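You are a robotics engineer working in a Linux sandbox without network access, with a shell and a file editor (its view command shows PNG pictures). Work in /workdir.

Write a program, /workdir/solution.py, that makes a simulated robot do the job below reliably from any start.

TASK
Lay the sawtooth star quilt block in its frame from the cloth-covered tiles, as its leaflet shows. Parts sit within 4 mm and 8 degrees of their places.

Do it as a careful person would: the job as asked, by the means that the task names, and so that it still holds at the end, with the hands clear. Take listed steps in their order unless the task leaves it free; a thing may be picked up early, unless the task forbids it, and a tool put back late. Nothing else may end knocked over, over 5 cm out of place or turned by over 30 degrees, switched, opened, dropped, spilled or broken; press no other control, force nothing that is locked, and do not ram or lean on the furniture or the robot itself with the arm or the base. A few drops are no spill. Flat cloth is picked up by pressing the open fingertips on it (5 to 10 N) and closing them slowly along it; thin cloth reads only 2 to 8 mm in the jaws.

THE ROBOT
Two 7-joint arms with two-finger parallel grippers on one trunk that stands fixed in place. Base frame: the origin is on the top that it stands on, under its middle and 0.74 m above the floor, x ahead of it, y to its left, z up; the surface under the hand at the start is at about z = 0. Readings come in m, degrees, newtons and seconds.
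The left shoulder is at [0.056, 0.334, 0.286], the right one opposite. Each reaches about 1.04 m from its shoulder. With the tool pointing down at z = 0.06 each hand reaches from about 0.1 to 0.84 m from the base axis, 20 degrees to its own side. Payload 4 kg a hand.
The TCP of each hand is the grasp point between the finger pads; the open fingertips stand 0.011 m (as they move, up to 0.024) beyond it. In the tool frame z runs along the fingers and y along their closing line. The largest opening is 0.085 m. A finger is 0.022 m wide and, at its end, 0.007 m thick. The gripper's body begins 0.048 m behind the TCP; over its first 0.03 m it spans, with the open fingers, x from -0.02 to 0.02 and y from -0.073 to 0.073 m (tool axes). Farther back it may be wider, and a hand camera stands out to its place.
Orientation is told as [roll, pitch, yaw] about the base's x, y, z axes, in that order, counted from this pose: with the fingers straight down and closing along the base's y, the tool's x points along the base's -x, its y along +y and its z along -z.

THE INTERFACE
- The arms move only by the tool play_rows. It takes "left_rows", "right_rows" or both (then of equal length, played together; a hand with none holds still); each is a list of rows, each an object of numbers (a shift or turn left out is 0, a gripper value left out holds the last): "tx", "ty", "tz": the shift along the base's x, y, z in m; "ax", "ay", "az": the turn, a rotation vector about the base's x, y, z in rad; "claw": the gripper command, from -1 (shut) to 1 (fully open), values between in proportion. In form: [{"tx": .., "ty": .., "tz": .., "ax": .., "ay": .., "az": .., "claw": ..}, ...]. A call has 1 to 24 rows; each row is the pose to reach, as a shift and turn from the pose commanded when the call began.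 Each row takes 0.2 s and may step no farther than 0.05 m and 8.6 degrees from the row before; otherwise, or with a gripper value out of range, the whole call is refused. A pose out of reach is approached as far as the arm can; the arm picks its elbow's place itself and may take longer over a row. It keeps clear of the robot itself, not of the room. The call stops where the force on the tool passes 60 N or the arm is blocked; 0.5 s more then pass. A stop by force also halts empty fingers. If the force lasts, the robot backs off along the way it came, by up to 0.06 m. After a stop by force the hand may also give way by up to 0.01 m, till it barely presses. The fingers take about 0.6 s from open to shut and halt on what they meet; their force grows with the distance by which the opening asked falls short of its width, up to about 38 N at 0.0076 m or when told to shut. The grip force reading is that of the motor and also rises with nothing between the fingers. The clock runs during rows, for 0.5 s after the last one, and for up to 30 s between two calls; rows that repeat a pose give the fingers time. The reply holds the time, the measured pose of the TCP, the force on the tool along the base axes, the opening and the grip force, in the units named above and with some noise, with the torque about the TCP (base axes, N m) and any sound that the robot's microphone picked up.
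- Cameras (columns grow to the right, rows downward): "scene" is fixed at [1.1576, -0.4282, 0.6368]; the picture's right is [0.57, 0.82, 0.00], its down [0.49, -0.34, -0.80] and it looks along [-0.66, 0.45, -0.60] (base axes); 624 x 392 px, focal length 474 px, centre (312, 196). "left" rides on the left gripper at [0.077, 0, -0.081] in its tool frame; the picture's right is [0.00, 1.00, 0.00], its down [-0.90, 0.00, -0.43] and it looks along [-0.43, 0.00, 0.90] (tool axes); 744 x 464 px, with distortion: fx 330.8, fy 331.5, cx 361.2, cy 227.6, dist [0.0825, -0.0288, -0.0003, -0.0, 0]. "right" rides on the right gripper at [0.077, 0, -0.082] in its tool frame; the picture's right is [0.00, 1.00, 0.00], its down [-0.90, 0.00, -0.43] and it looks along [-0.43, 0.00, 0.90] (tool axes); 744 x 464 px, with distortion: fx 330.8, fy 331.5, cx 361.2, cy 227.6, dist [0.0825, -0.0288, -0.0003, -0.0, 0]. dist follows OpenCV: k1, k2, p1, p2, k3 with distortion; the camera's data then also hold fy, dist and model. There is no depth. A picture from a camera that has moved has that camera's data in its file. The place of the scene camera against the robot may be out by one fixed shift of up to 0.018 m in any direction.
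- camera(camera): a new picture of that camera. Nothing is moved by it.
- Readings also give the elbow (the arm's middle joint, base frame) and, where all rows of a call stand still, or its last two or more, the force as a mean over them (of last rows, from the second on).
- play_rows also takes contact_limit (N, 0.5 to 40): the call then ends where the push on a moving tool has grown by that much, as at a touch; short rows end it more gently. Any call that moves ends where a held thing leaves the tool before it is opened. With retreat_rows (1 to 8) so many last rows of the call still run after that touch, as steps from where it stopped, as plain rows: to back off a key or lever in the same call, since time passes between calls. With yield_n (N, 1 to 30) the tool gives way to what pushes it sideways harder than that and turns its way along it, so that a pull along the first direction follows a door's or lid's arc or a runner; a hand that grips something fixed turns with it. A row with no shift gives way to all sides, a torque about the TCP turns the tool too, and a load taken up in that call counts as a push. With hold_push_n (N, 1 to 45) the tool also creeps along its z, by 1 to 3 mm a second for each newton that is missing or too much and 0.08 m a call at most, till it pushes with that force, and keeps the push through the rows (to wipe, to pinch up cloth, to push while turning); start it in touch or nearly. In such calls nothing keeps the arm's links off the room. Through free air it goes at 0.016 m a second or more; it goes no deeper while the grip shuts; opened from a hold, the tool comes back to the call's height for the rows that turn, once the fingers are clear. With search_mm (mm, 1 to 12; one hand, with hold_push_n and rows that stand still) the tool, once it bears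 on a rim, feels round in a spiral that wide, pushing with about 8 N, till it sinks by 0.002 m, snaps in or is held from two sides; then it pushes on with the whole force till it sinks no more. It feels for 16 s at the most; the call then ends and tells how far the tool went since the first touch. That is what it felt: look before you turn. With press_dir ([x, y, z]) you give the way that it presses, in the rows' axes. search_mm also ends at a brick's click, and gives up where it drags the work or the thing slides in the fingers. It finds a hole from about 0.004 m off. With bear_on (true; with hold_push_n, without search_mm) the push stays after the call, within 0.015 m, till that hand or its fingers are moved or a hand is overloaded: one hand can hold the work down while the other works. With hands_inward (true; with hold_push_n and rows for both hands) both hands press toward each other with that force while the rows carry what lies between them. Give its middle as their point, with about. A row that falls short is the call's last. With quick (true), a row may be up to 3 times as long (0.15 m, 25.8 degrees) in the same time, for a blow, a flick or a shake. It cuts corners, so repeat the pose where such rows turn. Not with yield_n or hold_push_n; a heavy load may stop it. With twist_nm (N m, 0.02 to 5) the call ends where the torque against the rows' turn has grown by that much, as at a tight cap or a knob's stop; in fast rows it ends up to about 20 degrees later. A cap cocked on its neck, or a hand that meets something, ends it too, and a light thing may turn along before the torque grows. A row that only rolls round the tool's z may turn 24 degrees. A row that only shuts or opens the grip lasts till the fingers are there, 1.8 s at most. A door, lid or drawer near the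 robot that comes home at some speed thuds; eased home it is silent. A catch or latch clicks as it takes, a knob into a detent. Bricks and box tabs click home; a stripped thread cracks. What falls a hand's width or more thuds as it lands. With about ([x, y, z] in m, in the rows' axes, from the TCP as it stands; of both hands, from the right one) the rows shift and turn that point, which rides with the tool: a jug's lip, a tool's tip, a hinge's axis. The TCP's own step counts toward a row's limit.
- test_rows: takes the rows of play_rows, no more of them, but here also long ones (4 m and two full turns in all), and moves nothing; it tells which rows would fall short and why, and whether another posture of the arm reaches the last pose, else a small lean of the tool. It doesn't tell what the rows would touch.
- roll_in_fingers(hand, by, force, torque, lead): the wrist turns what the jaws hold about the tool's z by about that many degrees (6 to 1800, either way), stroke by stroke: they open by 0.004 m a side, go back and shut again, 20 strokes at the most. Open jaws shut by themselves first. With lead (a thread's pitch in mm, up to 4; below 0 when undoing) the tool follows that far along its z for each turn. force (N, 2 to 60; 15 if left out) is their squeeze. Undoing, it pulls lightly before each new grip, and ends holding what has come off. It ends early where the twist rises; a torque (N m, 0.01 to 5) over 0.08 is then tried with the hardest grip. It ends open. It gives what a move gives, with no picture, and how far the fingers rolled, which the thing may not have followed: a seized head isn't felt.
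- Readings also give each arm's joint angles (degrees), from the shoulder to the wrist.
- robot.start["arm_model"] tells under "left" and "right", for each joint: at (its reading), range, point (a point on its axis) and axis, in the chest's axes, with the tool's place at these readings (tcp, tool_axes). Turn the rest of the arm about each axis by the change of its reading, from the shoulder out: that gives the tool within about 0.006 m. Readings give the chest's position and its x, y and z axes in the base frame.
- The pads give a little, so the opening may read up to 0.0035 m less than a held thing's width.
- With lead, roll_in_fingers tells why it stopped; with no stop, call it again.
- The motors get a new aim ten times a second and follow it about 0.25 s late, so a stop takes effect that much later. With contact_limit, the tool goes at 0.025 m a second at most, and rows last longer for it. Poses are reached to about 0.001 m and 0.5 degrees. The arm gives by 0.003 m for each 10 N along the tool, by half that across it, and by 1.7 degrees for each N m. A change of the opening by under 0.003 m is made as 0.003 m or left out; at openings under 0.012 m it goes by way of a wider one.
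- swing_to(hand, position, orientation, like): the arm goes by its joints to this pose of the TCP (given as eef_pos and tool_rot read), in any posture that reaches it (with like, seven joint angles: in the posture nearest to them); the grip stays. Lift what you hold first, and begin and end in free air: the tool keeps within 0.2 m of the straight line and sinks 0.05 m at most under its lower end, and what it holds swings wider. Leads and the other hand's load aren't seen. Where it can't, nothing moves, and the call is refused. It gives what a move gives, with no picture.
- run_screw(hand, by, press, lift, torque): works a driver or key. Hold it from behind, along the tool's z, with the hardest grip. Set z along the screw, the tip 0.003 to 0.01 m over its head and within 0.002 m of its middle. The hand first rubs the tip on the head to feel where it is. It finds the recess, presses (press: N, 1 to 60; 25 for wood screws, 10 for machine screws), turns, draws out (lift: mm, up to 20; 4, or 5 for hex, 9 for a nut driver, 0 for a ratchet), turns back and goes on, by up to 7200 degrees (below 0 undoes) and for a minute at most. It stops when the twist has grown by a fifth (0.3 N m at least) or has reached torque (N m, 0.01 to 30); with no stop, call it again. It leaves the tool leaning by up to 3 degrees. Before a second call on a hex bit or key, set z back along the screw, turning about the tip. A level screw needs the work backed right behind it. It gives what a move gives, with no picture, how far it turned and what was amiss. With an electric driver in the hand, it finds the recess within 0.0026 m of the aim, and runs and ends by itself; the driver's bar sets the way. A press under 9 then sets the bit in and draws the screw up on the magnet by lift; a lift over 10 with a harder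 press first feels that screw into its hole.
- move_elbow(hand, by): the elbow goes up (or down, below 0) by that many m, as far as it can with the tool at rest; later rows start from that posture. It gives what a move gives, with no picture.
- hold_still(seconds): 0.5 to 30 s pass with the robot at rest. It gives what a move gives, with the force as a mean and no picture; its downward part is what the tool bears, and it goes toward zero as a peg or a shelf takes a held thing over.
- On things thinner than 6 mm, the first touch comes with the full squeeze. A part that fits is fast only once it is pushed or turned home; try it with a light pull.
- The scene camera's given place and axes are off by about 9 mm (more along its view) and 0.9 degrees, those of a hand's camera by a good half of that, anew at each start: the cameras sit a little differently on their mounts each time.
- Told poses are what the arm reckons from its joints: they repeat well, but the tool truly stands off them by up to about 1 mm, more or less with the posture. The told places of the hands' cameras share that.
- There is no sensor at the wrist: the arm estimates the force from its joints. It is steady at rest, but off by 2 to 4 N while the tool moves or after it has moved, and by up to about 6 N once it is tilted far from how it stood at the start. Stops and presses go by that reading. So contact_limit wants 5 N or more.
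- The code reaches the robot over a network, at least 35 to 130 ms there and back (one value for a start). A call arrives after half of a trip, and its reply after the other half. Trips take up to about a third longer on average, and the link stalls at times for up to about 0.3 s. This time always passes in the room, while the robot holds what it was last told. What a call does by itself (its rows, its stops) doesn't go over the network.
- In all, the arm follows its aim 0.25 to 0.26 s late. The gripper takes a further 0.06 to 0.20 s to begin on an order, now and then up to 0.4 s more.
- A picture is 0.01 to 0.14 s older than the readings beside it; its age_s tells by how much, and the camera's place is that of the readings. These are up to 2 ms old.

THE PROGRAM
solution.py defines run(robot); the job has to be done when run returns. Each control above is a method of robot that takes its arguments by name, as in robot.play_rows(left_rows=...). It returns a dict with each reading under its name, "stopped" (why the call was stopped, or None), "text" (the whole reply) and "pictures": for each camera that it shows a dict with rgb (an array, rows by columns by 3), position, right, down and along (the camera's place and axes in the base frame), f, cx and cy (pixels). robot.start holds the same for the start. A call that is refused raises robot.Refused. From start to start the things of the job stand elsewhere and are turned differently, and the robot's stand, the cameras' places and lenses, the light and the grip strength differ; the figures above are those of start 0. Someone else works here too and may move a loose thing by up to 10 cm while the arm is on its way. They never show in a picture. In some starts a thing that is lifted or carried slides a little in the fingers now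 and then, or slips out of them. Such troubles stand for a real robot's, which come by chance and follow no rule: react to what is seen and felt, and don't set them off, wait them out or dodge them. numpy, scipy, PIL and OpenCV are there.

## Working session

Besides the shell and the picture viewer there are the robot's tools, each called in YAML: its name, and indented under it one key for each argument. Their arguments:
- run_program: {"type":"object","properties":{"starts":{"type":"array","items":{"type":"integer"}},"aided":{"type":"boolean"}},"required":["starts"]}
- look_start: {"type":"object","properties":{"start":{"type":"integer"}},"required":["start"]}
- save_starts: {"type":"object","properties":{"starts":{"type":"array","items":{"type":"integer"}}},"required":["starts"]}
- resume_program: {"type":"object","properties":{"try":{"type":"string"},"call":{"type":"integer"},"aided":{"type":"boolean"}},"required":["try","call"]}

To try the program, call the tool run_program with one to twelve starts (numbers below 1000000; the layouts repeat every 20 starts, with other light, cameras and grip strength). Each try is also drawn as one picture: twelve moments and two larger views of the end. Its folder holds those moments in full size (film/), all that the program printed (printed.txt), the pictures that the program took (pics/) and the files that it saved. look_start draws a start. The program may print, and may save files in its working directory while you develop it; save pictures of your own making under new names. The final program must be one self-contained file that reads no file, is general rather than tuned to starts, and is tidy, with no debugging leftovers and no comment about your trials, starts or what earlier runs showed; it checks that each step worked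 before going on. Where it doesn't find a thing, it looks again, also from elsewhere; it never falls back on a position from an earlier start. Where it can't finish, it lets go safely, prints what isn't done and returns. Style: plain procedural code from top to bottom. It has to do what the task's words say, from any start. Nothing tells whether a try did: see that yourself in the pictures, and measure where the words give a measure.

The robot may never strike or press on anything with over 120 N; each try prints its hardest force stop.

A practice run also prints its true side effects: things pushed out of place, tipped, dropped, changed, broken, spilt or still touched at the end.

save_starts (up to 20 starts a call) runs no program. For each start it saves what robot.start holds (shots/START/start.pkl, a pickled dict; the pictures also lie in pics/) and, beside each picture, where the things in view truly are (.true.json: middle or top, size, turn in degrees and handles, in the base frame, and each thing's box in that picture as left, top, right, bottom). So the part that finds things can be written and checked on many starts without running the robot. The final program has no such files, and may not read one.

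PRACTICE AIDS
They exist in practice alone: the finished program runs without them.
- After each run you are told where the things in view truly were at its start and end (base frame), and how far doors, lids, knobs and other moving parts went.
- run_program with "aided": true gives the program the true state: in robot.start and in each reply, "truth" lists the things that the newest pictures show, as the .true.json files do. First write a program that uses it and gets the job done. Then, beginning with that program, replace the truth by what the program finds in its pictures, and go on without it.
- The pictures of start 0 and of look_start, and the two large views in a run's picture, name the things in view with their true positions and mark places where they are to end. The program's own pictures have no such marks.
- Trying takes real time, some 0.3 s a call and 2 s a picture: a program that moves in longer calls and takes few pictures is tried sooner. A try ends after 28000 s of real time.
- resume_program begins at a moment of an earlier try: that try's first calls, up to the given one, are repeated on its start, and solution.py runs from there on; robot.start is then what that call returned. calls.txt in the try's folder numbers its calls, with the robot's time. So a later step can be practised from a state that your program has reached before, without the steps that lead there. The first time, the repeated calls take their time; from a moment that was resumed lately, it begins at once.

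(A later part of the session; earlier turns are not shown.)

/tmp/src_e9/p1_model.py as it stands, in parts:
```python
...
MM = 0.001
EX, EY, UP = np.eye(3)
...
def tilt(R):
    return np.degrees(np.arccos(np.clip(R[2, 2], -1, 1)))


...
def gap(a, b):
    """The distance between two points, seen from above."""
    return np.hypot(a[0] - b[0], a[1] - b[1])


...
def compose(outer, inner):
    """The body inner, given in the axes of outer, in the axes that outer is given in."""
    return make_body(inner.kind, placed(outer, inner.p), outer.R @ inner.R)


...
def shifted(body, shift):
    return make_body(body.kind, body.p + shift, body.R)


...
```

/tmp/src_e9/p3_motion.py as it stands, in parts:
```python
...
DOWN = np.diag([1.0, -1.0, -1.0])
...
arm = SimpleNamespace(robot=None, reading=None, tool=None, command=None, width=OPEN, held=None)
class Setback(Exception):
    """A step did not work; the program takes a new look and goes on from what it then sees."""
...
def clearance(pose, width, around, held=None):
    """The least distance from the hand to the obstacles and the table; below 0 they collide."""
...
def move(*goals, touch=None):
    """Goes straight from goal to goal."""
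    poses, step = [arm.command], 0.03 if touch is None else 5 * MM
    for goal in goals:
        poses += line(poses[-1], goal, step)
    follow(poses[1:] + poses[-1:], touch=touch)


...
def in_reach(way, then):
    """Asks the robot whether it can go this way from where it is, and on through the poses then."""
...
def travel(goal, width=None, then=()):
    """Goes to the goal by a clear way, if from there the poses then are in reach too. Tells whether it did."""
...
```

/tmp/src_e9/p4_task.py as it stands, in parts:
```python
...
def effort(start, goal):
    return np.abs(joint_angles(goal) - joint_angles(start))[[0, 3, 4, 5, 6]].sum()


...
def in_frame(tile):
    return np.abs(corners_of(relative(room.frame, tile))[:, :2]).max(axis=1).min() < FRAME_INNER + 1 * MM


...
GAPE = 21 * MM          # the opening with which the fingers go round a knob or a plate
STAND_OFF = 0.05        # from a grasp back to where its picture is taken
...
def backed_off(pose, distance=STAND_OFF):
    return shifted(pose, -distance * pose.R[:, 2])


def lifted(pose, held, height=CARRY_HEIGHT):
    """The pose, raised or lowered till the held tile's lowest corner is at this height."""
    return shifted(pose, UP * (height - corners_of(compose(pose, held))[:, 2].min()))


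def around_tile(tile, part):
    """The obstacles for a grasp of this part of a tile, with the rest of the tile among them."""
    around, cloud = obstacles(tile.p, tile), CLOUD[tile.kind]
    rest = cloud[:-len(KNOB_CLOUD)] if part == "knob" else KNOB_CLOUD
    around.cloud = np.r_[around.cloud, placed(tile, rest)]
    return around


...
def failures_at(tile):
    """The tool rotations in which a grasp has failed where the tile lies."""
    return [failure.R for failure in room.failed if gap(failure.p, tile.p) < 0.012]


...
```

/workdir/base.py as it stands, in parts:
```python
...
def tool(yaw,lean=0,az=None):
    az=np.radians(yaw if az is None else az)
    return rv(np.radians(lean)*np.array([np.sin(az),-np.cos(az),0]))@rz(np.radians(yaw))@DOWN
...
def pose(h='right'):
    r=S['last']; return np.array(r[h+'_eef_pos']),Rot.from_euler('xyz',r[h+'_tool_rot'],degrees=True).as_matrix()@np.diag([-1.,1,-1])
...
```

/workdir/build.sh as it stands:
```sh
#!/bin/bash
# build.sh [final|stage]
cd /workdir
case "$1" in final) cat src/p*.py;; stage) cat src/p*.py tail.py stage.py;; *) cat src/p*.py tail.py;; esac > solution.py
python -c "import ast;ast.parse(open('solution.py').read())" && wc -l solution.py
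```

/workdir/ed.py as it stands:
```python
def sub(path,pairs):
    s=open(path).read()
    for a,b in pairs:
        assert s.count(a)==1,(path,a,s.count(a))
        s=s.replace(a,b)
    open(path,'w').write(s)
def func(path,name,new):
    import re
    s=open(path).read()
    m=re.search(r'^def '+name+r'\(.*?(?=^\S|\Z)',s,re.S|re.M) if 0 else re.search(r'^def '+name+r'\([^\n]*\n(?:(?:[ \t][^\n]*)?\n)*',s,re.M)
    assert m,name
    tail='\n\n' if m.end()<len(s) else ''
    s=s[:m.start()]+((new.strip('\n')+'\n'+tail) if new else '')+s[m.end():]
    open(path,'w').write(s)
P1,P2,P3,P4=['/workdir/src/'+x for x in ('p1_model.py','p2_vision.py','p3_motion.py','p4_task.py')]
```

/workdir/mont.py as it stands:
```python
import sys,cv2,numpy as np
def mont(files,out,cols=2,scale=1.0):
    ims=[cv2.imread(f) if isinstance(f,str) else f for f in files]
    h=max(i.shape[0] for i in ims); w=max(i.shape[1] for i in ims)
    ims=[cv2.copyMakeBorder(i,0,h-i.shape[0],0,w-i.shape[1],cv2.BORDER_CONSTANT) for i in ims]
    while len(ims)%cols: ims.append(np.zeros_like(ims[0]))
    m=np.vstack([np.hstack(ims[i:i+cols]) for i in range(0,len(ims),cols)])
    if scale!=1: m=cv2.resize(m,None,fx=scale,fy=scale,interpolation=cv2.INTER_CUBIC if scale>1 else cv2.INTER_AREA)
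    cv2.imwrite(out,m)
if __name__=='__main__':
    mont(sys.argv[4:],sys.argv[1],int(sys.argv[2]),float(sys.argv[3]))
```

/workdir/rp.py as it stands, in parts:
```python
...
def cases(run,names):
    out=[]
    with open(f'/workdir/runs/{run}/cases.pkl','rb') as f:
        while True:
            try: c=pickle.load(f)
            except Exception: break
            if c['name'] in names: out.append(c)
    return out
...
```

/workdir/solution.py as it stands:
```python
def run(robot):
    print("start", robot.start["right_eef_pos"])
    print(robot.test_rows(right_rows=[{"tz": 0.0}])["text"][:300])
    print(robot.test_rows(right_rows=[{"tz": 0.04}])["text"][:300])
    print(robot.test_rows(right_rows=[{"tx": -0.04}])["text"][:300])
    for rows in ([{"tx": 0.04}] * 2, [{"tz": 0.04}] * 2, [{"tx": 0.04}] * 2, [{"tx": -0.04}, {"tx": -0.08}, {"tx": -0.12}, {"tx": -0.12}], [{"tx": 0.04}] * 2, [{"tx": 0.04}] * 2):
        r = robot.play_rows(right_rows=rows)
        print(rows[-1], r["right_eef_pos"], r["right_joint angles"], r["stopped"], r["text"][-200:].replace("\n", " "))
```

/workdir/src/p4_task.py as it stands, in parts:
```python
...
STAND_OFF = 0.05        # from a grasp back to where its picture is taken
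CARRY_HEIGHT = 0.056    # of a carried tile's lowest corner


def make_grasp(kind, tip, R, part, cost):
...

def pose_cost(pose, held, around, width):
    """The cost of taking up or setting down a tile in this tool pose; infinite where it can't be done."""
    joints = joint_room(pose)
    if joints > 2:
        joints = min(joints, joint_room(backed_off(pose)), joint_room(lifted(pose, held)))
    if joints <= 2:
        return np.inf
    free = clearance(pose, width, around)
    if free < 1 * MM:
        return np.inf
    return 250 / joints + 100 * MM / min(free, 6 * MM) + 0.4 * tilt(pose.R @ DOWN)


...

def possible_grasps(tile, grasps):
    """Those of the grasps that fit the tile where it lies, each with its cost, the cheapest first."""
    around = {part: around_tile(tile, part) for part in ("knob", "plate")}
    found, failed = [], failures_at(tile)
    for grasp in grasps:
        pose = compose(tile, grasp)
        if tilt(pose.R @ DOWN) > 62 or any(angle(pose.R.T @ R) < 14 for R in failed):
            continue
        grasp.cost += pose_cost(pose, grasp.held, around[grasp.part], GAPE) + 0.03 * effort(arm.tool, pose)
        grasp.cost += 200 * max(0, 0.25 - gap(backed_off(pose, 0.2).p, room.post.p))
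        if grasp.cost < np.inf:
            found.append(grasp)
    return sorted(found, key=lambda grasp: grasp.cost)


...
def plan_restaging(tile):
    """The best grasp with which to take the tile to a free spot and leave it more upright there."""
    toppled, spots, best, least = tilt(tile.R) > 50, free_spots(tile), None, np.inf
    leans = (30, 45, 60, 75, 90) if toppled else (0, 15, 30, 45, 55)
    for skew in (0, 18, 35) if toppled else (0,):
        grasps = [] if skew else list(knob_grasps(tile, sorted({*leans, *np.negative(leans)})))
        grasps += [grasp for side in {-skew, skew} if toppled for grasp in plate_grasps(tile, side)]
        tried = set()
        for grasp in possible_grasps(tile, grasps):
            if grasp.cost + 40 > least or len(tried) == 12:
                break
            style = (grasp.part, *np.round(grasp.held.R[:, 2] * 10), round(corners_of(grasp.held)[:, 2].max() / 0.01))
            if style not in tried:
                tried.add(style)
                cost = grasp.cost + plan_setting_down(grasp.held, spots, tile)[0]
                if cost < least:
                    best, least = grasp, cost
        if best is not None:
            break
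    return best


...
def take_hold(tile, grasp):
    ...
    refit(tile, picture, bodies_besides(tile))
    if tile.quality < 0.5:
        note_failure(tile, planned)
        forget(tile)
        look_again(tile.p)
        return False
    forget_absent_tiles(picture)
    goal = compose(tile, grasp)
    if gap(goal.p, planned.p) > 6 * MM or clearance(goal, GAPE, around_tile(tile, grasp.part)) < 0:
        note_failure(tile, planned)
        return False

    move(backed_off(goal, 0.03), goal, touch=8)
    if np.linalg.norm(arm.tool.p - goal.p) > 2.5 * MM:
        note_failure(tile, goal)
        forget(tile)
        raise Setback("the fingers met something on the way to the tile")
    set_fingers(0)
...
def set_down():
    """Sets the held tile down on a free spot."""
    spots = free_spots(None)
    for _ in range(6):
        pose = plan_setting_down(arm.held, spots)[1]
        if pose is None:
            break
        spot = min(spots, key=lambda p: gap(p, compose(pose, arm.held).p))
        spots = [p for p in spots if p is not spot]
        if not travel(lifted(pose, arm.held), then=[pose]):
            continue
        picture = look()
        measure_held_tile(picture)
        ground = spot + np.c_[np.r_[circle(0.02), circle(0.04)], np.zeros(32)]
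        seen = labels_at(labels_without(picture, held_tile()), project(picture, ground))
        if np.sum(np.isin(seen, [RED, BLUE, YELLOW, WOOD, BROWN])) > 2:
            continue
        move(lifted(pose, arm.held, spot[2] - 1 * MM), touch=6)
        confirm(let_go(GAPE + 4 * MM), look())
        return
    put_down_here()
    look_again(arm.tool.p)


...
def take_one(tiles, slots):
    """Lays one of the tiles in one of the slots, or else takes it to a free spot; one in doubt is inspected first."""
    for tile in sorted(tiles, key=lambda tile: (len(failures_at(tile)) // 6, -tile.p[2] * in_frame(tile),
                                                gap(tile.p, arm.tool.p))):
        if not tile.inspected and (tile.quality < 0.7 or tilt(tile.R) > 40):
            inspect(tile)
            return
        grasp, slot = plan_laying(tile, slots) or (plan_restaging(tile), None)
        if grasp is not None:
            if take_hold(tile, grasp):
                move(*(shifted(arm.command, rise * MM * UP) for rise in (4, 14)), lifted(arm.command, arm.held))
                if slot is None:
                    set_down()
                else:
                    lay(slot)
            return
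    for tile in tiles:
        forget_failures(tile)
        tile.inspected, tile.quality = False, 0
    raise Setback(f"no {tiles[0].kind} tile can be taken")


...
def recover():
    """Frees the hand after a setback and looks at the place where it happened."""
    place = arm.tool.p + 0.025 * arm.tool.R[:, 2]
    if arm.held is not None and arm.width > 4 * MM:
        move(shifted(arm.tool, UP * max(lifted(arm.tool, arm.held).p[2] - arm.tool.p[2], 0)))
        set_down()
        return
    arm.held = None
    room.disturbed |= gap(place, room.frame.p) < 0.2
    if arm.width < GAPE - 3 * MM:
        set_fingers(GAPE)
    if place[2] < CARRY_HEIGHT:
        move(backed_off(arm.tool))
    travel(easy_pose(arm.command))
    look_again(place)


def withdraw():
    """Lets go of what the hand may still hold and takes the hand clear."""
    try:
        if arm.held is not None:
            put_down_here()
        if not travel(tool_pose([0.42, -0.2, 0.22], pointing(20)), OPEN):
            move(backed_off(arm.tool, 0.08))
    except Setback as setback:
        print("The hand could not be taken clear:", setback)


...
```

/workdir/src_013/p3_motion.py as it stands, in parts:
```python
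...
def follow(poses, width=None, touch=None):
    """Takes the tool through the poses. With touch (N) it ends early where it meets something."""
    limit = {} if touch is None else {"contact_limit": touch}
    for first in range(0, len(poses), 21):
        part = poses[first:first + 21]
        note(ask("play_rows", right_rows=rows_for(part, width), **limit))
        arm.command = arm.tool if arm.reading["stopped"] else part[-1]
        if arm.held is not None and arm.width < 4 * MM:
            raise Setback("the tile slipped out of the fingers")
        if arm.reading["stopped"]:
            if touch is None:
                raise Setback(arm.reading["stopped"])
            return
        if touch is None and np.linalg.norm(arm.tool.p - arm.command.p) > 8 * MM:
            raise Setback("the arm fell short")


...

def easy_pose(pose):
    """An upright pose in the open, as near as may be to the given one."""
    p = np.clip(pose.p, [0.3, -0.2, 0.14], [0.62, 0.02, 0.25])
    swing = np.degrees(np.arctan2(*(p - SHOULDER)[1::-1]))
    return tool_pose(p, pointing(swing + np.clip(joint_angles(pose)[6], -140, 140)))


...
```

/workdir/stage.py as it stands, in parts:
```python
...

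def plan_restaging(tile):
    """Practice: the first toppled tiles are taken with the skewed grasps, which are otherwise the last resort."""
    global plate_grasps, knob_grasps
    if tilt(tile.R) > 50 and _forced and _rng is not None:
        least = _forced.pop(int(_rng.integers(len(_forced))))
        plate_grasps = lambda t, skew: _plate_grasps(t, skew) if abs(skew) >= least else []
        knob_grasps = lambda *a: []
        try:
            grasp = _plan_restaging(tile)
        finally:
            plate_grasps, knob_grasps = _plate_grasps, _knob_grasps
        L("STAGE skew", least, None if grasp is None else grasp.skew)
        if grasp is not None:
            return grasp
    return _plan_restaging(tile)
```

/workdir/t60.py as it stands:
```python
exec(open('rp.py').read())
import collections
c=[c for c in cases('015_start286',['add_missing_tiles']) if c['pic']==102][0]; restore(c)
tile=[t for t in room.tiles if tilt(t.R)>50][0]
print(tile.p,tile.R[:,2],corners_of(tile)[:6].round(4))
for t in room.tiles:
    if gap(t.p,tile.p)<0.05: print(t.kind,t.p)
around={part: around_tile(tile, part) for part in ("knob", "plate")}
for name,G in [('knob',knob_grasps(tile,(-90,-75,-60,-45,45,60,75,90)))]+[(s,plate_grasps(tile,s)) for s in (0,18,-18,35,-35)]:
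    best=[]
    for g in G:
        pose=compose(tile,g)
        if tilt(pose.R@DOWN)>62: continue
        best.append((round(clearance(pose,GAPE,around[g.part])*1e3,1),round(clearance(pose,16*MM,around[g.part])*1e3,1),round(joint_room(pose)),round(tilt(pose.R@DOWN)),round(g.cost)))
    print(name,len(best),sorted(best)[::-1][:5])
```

```bash
cd /workdir && cat > e12.py <<'EOF'
exec(open('ed.py').read())
sub(P3, [('''        arm.command = arm.tool if arm.reading["stopped"] else part[-1]
        if arm.held''','''        stopped, astray = arm.reading["stopped"], np.linalg.norm(arm.tool.p - part[-1].p) > 8 * MM
        short = "right hand out of reach" in arm.reading["text"] or (astray and not stopped)
        arm.command = arm.tool if stopped or short else part[-1]
        if arm.held'''),
('''        if arm.reading["stopped"]:
            if touch is None:
                raise Setback(arm.reading["stopped"])
            return
        if touch is None and np.linalg.norm(arm.tool.p - arm.command.p) > 8 * MM:
            raise Setback("the arm fell short")
''','''        if short or (stopped and touch is None):
            raise Setback(stopped or "the arm fell short")
        if stopped:
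            return
'''),
('''def easy_pose(pose):''','''def pull_out(shift):
    """Moves the hand out by this shift or, where the arm can't, upward and away from the trunk."""
    for way in (shift, 0.04 * UP, 0.04 * (UP - EY), 0.04 * (UP + EX)):
        if in_reach([shifted(arm.tool, way)], []):
            move(shifted(arm.tool, way))
            return


def easy_pose(pose):''')])
sub(P4, [('''        move(shifted(arm.tool, UP * max(lifted(arm.tool, arm.held).p[2] - arm.tool.p[2], 0)))
''','''        pull_out(UP * max(lifted(arm.tool, arm.held).p[2] - arm.tool.p[2], 0))
'''),
('''        move(backed_off(arm.tool))
    travel(easy''','''        pull_out(-STAND_OFF * arm.tool.R[:, 2])
    travel(easy'''),
('''            move(backed_off(arm.tool, 0.08))''','''            pull_out(-0.08 * arm.tool.R[:, 2])'''),
('''        if not travel(lifted(pose, arm.held), then=[pose]):
            continue
''','''        if not travel(lifted(pose, arm.held), then=[pose, backed_off(pose)]):
            continue
'''),
# margins
('''def pose_cost(pose, held, around, width):''','''def pose_cost(pose, held, around, width, margin=MARGIN):'''),
('''    if free < 1 * MM:
        return np.inf
    return 250 / joints + 100 * MM / min(free, 6 * MM) + 0.4 * tilt(pose.R @ DOWN)''',
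'''    if free < margin:
        return np.inf
    return 250 / joints + 100 * MM / min(free + MARGIN - margin, 6 * MM) + 0.4 * tilt(pose.R @ DOWN)'''),
('''CARRY_HEIGHT = 0.056    # of a carried tile's lowest corner
''','''CARRY_HEIGHT = 0.056    # of a carried tile's lowest corner
MARGIN = 1 * MM         # that the fingers keep from other things
'''),
('''def possible_grasps(tile, grasps):''','''def possible_grasps(tile, grasps, margin=MARGIN):'''),
('''        grasp.cost += pose_cost(pose, grasp.held, around[grasp.part], GAPE) + 0.03 * effort(arm.tool, pose)
''','''        grasp.margin = margin
        grasp.cost += pose_cost(pose, grasp.held, around[grasp.part], GAPE, margin) + 0.03 * effort(arm.tool, pose)
'''),
('''def plan_restaging(tile):''','''def plan_restaging(tile, margin):'''),
('''        for grasp in possible_grasps(tile, grasps):
            if grasp.cost + 40''','''        for grasp in possible_grasps(tile, grasps, margin):
            if grasp.cost + 40'''),
('''    if gap(goal.p, planned.p) > 6 * MM or clearance(goal, GAPE, around_tile(tile, grasp.part)) < 0:
''','''    free = clearance(goal, GAPE, around_tile(tile, grasp.part))
    if gap(goal.p, planned.p) > 6 * MM or free < grasp.margin - 1 * MM:
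'''),
('''    for tile in sorted(tiles, key=lambda tile: (len(failures_at(tile)) // 6, -tile.p[2] * in_frame(tile),
                                                gap(tile.p, arm.tool.p))):
''','''    tiles = sorted(tiles, key=lambda tile: (len(failures_at(tile)) // 6, -tile.p[2] * in_frame(tile),
                                            gap(tile.p, arm.tool.p)))
    # Where all of them are hemmed in, the fingers may brush a neighbour.
    for margin, tile in product((MARGIN, -1.5 * MM), tiles):
'''),
('''(plan_restaging(tile), None)''','''(plan_restaging(tile, margin), None)''')])
EOF
python e12.py && sed -i 's/^def plan_restaging(tile):/def plan_restaging(tile, margin):/; s/_plan_restaging(tile)/_plan_restaging(tile, margin)/' stage.py && ./build.sh && grep -n "plan_restaging\|possible_grasps" t*.py | grep -v "^tail" | cut -c1-100 | head; cat >> t60.py <<'EOF'
for m in (MARGIN,-1.5*MM):
    g=plan_restaging(tile,m); print(m,g and (g.part,g.skew,round(g.cost),clearance(compose(tile,g),GAPE,around[g.part])))
EOF
OMP_NUM_THREADS=1 python t60.py | tail -2; cat replay.py | head -60
```

```text
1974 solution.py
t14.py:17:                g=plan_restaging(t); slot=slots[0]; L=99
t36.py:9:        t=time.time(); n=plan_restaging(tile)
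t50.py:8:    t0=time.time(); g=possible_grasps(tile,knob_grasps((-55,-45,-40,40,45,55)))
t56.py:25:    ok=(plan_laying(t,slots) or plan_restaging(t)) is not None
t57.py:7:    g=plan_restaging(t)
0.001 None
-0.0015 ('plate', 18, 117, np.float64(-0.0006131991129879923))
"""replay.py run [new]: runs the run's own program (or the present src) against its recorded replies"""
import sys, pickle, cv2, numpy as np, glob
run=sys.argv[1]
src=open(f'/workdir/runs/{run}/solution.py').read().split('\n\n# ================================================================ development')[0]
if len(sys.argv)>2: src=''.join(open(f).read() for f in sorted(glob.glob('/workdir/src/p*.py')))
G={}; exec(compile(src+open('/workdir/tail.py').read(),'prog','exec'),G)
class End(BaseException): pass
class Robot:
    replay=True; logname=f'/workdir/runs/{run}/replay_log.txt'; casename=f'/workdir/runs/{run}/cases.pkl' if len(sys.argv)<3 else '/dev/null'
    class Refused(Exception): pass
    def __init__(s):
        s.f=open(f'/workdir/runs/{run}/replies.pkl','rb'); s.start=s.next('start')
    def next(s,name):
        try: n,kw,r=pickle.load(s.f)
        except Exception: raise End('end of record')
        if n!=name: raise End(f'diverged: {n} recorded, {name} asked')
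        if isinstance(r,str): raise s.Refused(r)
        for v in r.get('pictures',{}).values(): v['rgb']=cv2.imdecode(np.frombuffer(v['rgb'],np.uint8),cv2.IMREAD_UNCHANGED)
        return r
    def __getattr__(s,name): return lambda **kw: s.next(name)
try: G['run'](Robot())
except End as e: print(e)
```

```bash
cd /workdir && cat > mkresume.py <<'EOF'
# mkresume.py run casename pic [first-step code]: dev build that starts from a recorded state
import sys,base64,subprocess
exec(open('rp.py').read())
run,name,k=sys.argv[1:4]; c=[c for c in cases(run,[name]) if c['pic']==int(k)][-1]; print('call',c['n'])
subprocess.run(['./build.sh'])
open('solution.py','a').write(f'''

import base64
_STATE = pickle.loads(base64.b64decode({base64.b64encode(pickle.dumps(c))!r}))
_begin, _open_slots, _first = begin, open_slots, [1]
def begin(robot):
    _begin(robot); vars(room).update(_STATE["room"]); vars(camera).update(_STATE["camera"])
def open_slots():
    if _first:
        _first.pop()
        {sys.argv[4] if len(sys.argv)>4 else 'pass'}
    return _open_slots()
''')
EOF
python mkresume.py 015_start284 take_hold 88 'forget(min(room.tiles, key=lambda t: gap(t.p, [0.12, -0.01]))); move(backed_off(arm.tool))'
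```

```text
1974 solution.py
call 387
```

resume_program:
  try: "015_start284"
  call: 397

```text
start 284: the program ran to its end; ended at 649 s after 55 calls; force stops 0; side effects: none; picture: runs/017_start284/film.png
truly, at the start (base frame, m): block frame middle [0.54, 0.035, 0.016], turned 0.0 degrees; large square tile middle [0.715, 0.078, 0.021], turned -38.0 degrees; small square tile middle [0.096, 0.141, 0.018], turned -33.0 degrees; large triangle tile middle [0.715, -0.012, 0.021], turned -6.0 degrees; small triangle tile middle [0.112, -0.004, 0.021], turned 104.0 degrees; small triangle tile middle [0.329, -0.163, 0.013], turned -122.0 degrees; small square tile middle [0.164, 0.184, 0.019], turned 42.0 degrees; large triangle tile middle [0.861, -0.099, 0.021], turned 139.0 degrees; small triangle tile middle [0.261, 0.091, 0.021], turned -53.0 degrees; small triangle tile middle [0.262, -0.032, 0.021], turned -3.0 degrees; small square tile middle [0.334, 0.148, 0.021], turned -11.0 degrees; large triangle tile middle [0.931, 0.009, 0.021], turned 129.0 degrees; small triangle tile middle [0.548, 0.177, 0.021], turned -155.0 degrees; small triangle tile middle [0.294, -0.089, 0.021], turned 52.0 degrees; small square tile middle [0.46, 0.171, 0.021], turned -174.0 degrees; large triangle tile middle [0.827, 0.143, 0.021], turned 36.0 degrees
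truly, at the end (base frame, m): block frame middle [0.54, 0.035, 0.016], turned 0.0 degrees; large square tile middle [0.541, 0.036, 0.028], turned -90.0 degrees; small square tile middle [0.482, -0.023, 0.028], turned 90.0 degrees; large triangle tile middle [0.541, -0.023, 0.028], turned 0.0 degrees; small triangle tile middle [0.482, 0.055, 0.028], turned -180.0 degrees; small triangle tile middle [0.561, -0.022, 0.028], turned 179.0 degrees; small square tile middle [0.598, 0.093, 0.028], turned 0.0 degrees; large triangle tile middle [0.598, 0.035, 0.028], turned 90.0 degrees; small triangle tile middle [0.598, 0.055, 0.028], turned -90.0 degrees; small triangle tile middle [0.598, 0.014, 0.028], turned 0.0 degrees; small square tile middle [0.598, -0.023, 0.028], turned 0.0 degrees; large triangle tile middle [0.54, 0.093, 0.028], turned -180.0 degrees; small triangle tile middle [0.521, -0.023, 0.028], turned -91.0 degrees; small triangle tile middle [0.482, 0.016, 0.028], turned 90.0 degrees; small square tile middle [0.482, 0.093, 0.028], turned -180.0 degrees; large triangle tile middle [0.483, 0.035, 0.028], turned -90.0 degrees
Setback: the arm fell short
```

```bash
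cd /workdir && python mkresume.py 015_start286 add_missing_tiles 102
```

```text
1974 solution.py
call 450
```

resume_program:
  try: "015_start286"
  call: 450

```text
start 286: the program ran to its end; ended at 859 s after 121 calls; force stops 0; side effects: none; picture: runs/018_start286/film.png
truly, at the start (base frame, m): block frame middle [0.54, 0.035, 0.016], turned 0.0 degrees; large square tile middle [0.715, 0.09, 0.021], turned 6.0 degrees; small square tile middle [0.13, 0.096, 0.021], turned 13.0 degrees; large triangle tile middle [0.801, -0.013, 0.021], turned 104.0 degrees; small triangle tile middle [0.132, 0.009, 0.021], turned -156.0 degrees; small triangle tile middle [0.134, -0.061, 0.021], turned -121.0 degrees; small square tile middle [0.254, 0.11, 0.021], turned -3.0 degrees; large triangle tile middle [0.839, -0.142, 0.013], turned -78.0 degrees; small triangle tile middle [0.261, 0.042, 0.021], turned 7.0 degrees; small triangle tile middle [0.446, -0.107, 0.021], turned -162.0 degrees; small square tile middle [0.487, 0.169, 0.021], turned 57.0 degrees; large triangle tile middle [0.899, 0.045, 0.021], turned 6.0 degrees; small triangle tile middle [0.329, 0.042, 0.021], turned 14.0 degrees; small triangle tile middle [0.273, -0.151, 0.013], turned 112.0 degrees; small square tile middle [0.392, 0.11, 0.021], turned 15.0 degrees; large triangle tile middle [0.802, 0.114, 0.021], turned 67.0 degrees
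truly, at the end (base frame, m): block frame middle [0.54, 0.035, 0.016], turned 0.0 degrees; large square tile middle [0.54, 0.035, 0.028], turned 90.0 degrees; small square tile middle [0.598, 0.093, 0.028], turned -90.0 degrees; large triangle tile middle [0.598, 0.036, 0.028], turned 90.0 degrees; small triangle tile middle [0.598, 0.055, 0.028], turned -90.0 degrees; small triangle tile middle [0.561, 0.094, 0.028], turned 90.0 degrees; small square tile middle [0.483, -0.022, 0.028], turned -90.0 degrees; large triangle tile middle [0.482, 0.035, 0.028], turned -90.0 degrees; small triangle tile middle [0.521, -0.023, 0.028], turned -91.0 degrees; small triangle tile middle [0.561, -0.022, 0.028], turned -180.0 degrees; small square tile middle [0.598, -0.022, 0.028], turned 0.0 degrees; large triangle tile middle [0.54, 0.093, 0.028], turned 180.0 degrees; small triangle tile middle [0.482, 0.016, 0.028], turned 90.0 degrees; small triangle tile middle [0.482, 0.056, 0.028], turned -180.0 degrees; small square tile middle [0.484, 0.093, 0.028], turned 0.0 degrees; large triangle tile middle [0.541, -0.022, 0.028], turned -1.0 degrees
```

```bash
cd /workdir && ./build.sh final && awk 'length>120{print FILENAME": "FNR": "length}' solution.py; python - <<'EOF'
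import ast,re
s=open('/workdir/solution.py').read(); t=ast.parse(s)
names=[n.name for n in t.body if isinstance(n,(ast.FunctionDef,ast.ClassDef))]
for n in t.body:
    if isinstance(n,ast.Assign):
        names+=[x.id for tg in n.targets for x in ast.walk(tg) if isinstance(x,ast.Name)]
    if isinstance(n,(ast.Import,ast.ImportFrom)): names+=[a.asname or a.name for a in n.names]
print('unused top-level:',[n for n in set(names) if len(re.findall(r'\b'+n+r'\b',s))<2])
import builtins
top=set(names)|set(dir(builtins))
for f in [n for n in t.body if isinstance(n,ast.FunctionDef)]:
    st={x.id for x in ast.walk(f) if isinstance(x,ast.Name) and isinstance(x.ctx,ast.Store)}|{a.arg for a in ast.walk(f) if isinstance(a,ast.arg)}|{x.name for x in ast.walk(f) if isinstance(x,(ast.FunctionDef,ast.ExceptHandler)) and x.name}
    ld={x.id for x in ast.walk(f) if isinstance(x,ast.Name) and isinstance(x.ctx,ast.Load)}
    if ld-st-top: print('undefined',f.name,ld-st-top)
    if st-ld-{'_',f.name}: print('unused',f.name,st-ld-{'_',f.name})
print(re.findall(r'open\(|pickle|truth|imwrite|start \d',s))
EOF
python - <<'EOF'
import cv2,glob
from mont import mont
ims=[]
for r in ('015_start286','015_start299','015_start275','015_start283'):
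    im=cv2.imread(f'/workdir/runs/{r}/pics/000_left.png'); ims.append(im)
mont(ims,'/workdir/v/a.png',2)
EOF
cp -r src src_019; ./build.sh
```

```text
1810 solution.py
unused top-level: []
[]
1974 solution.py
```

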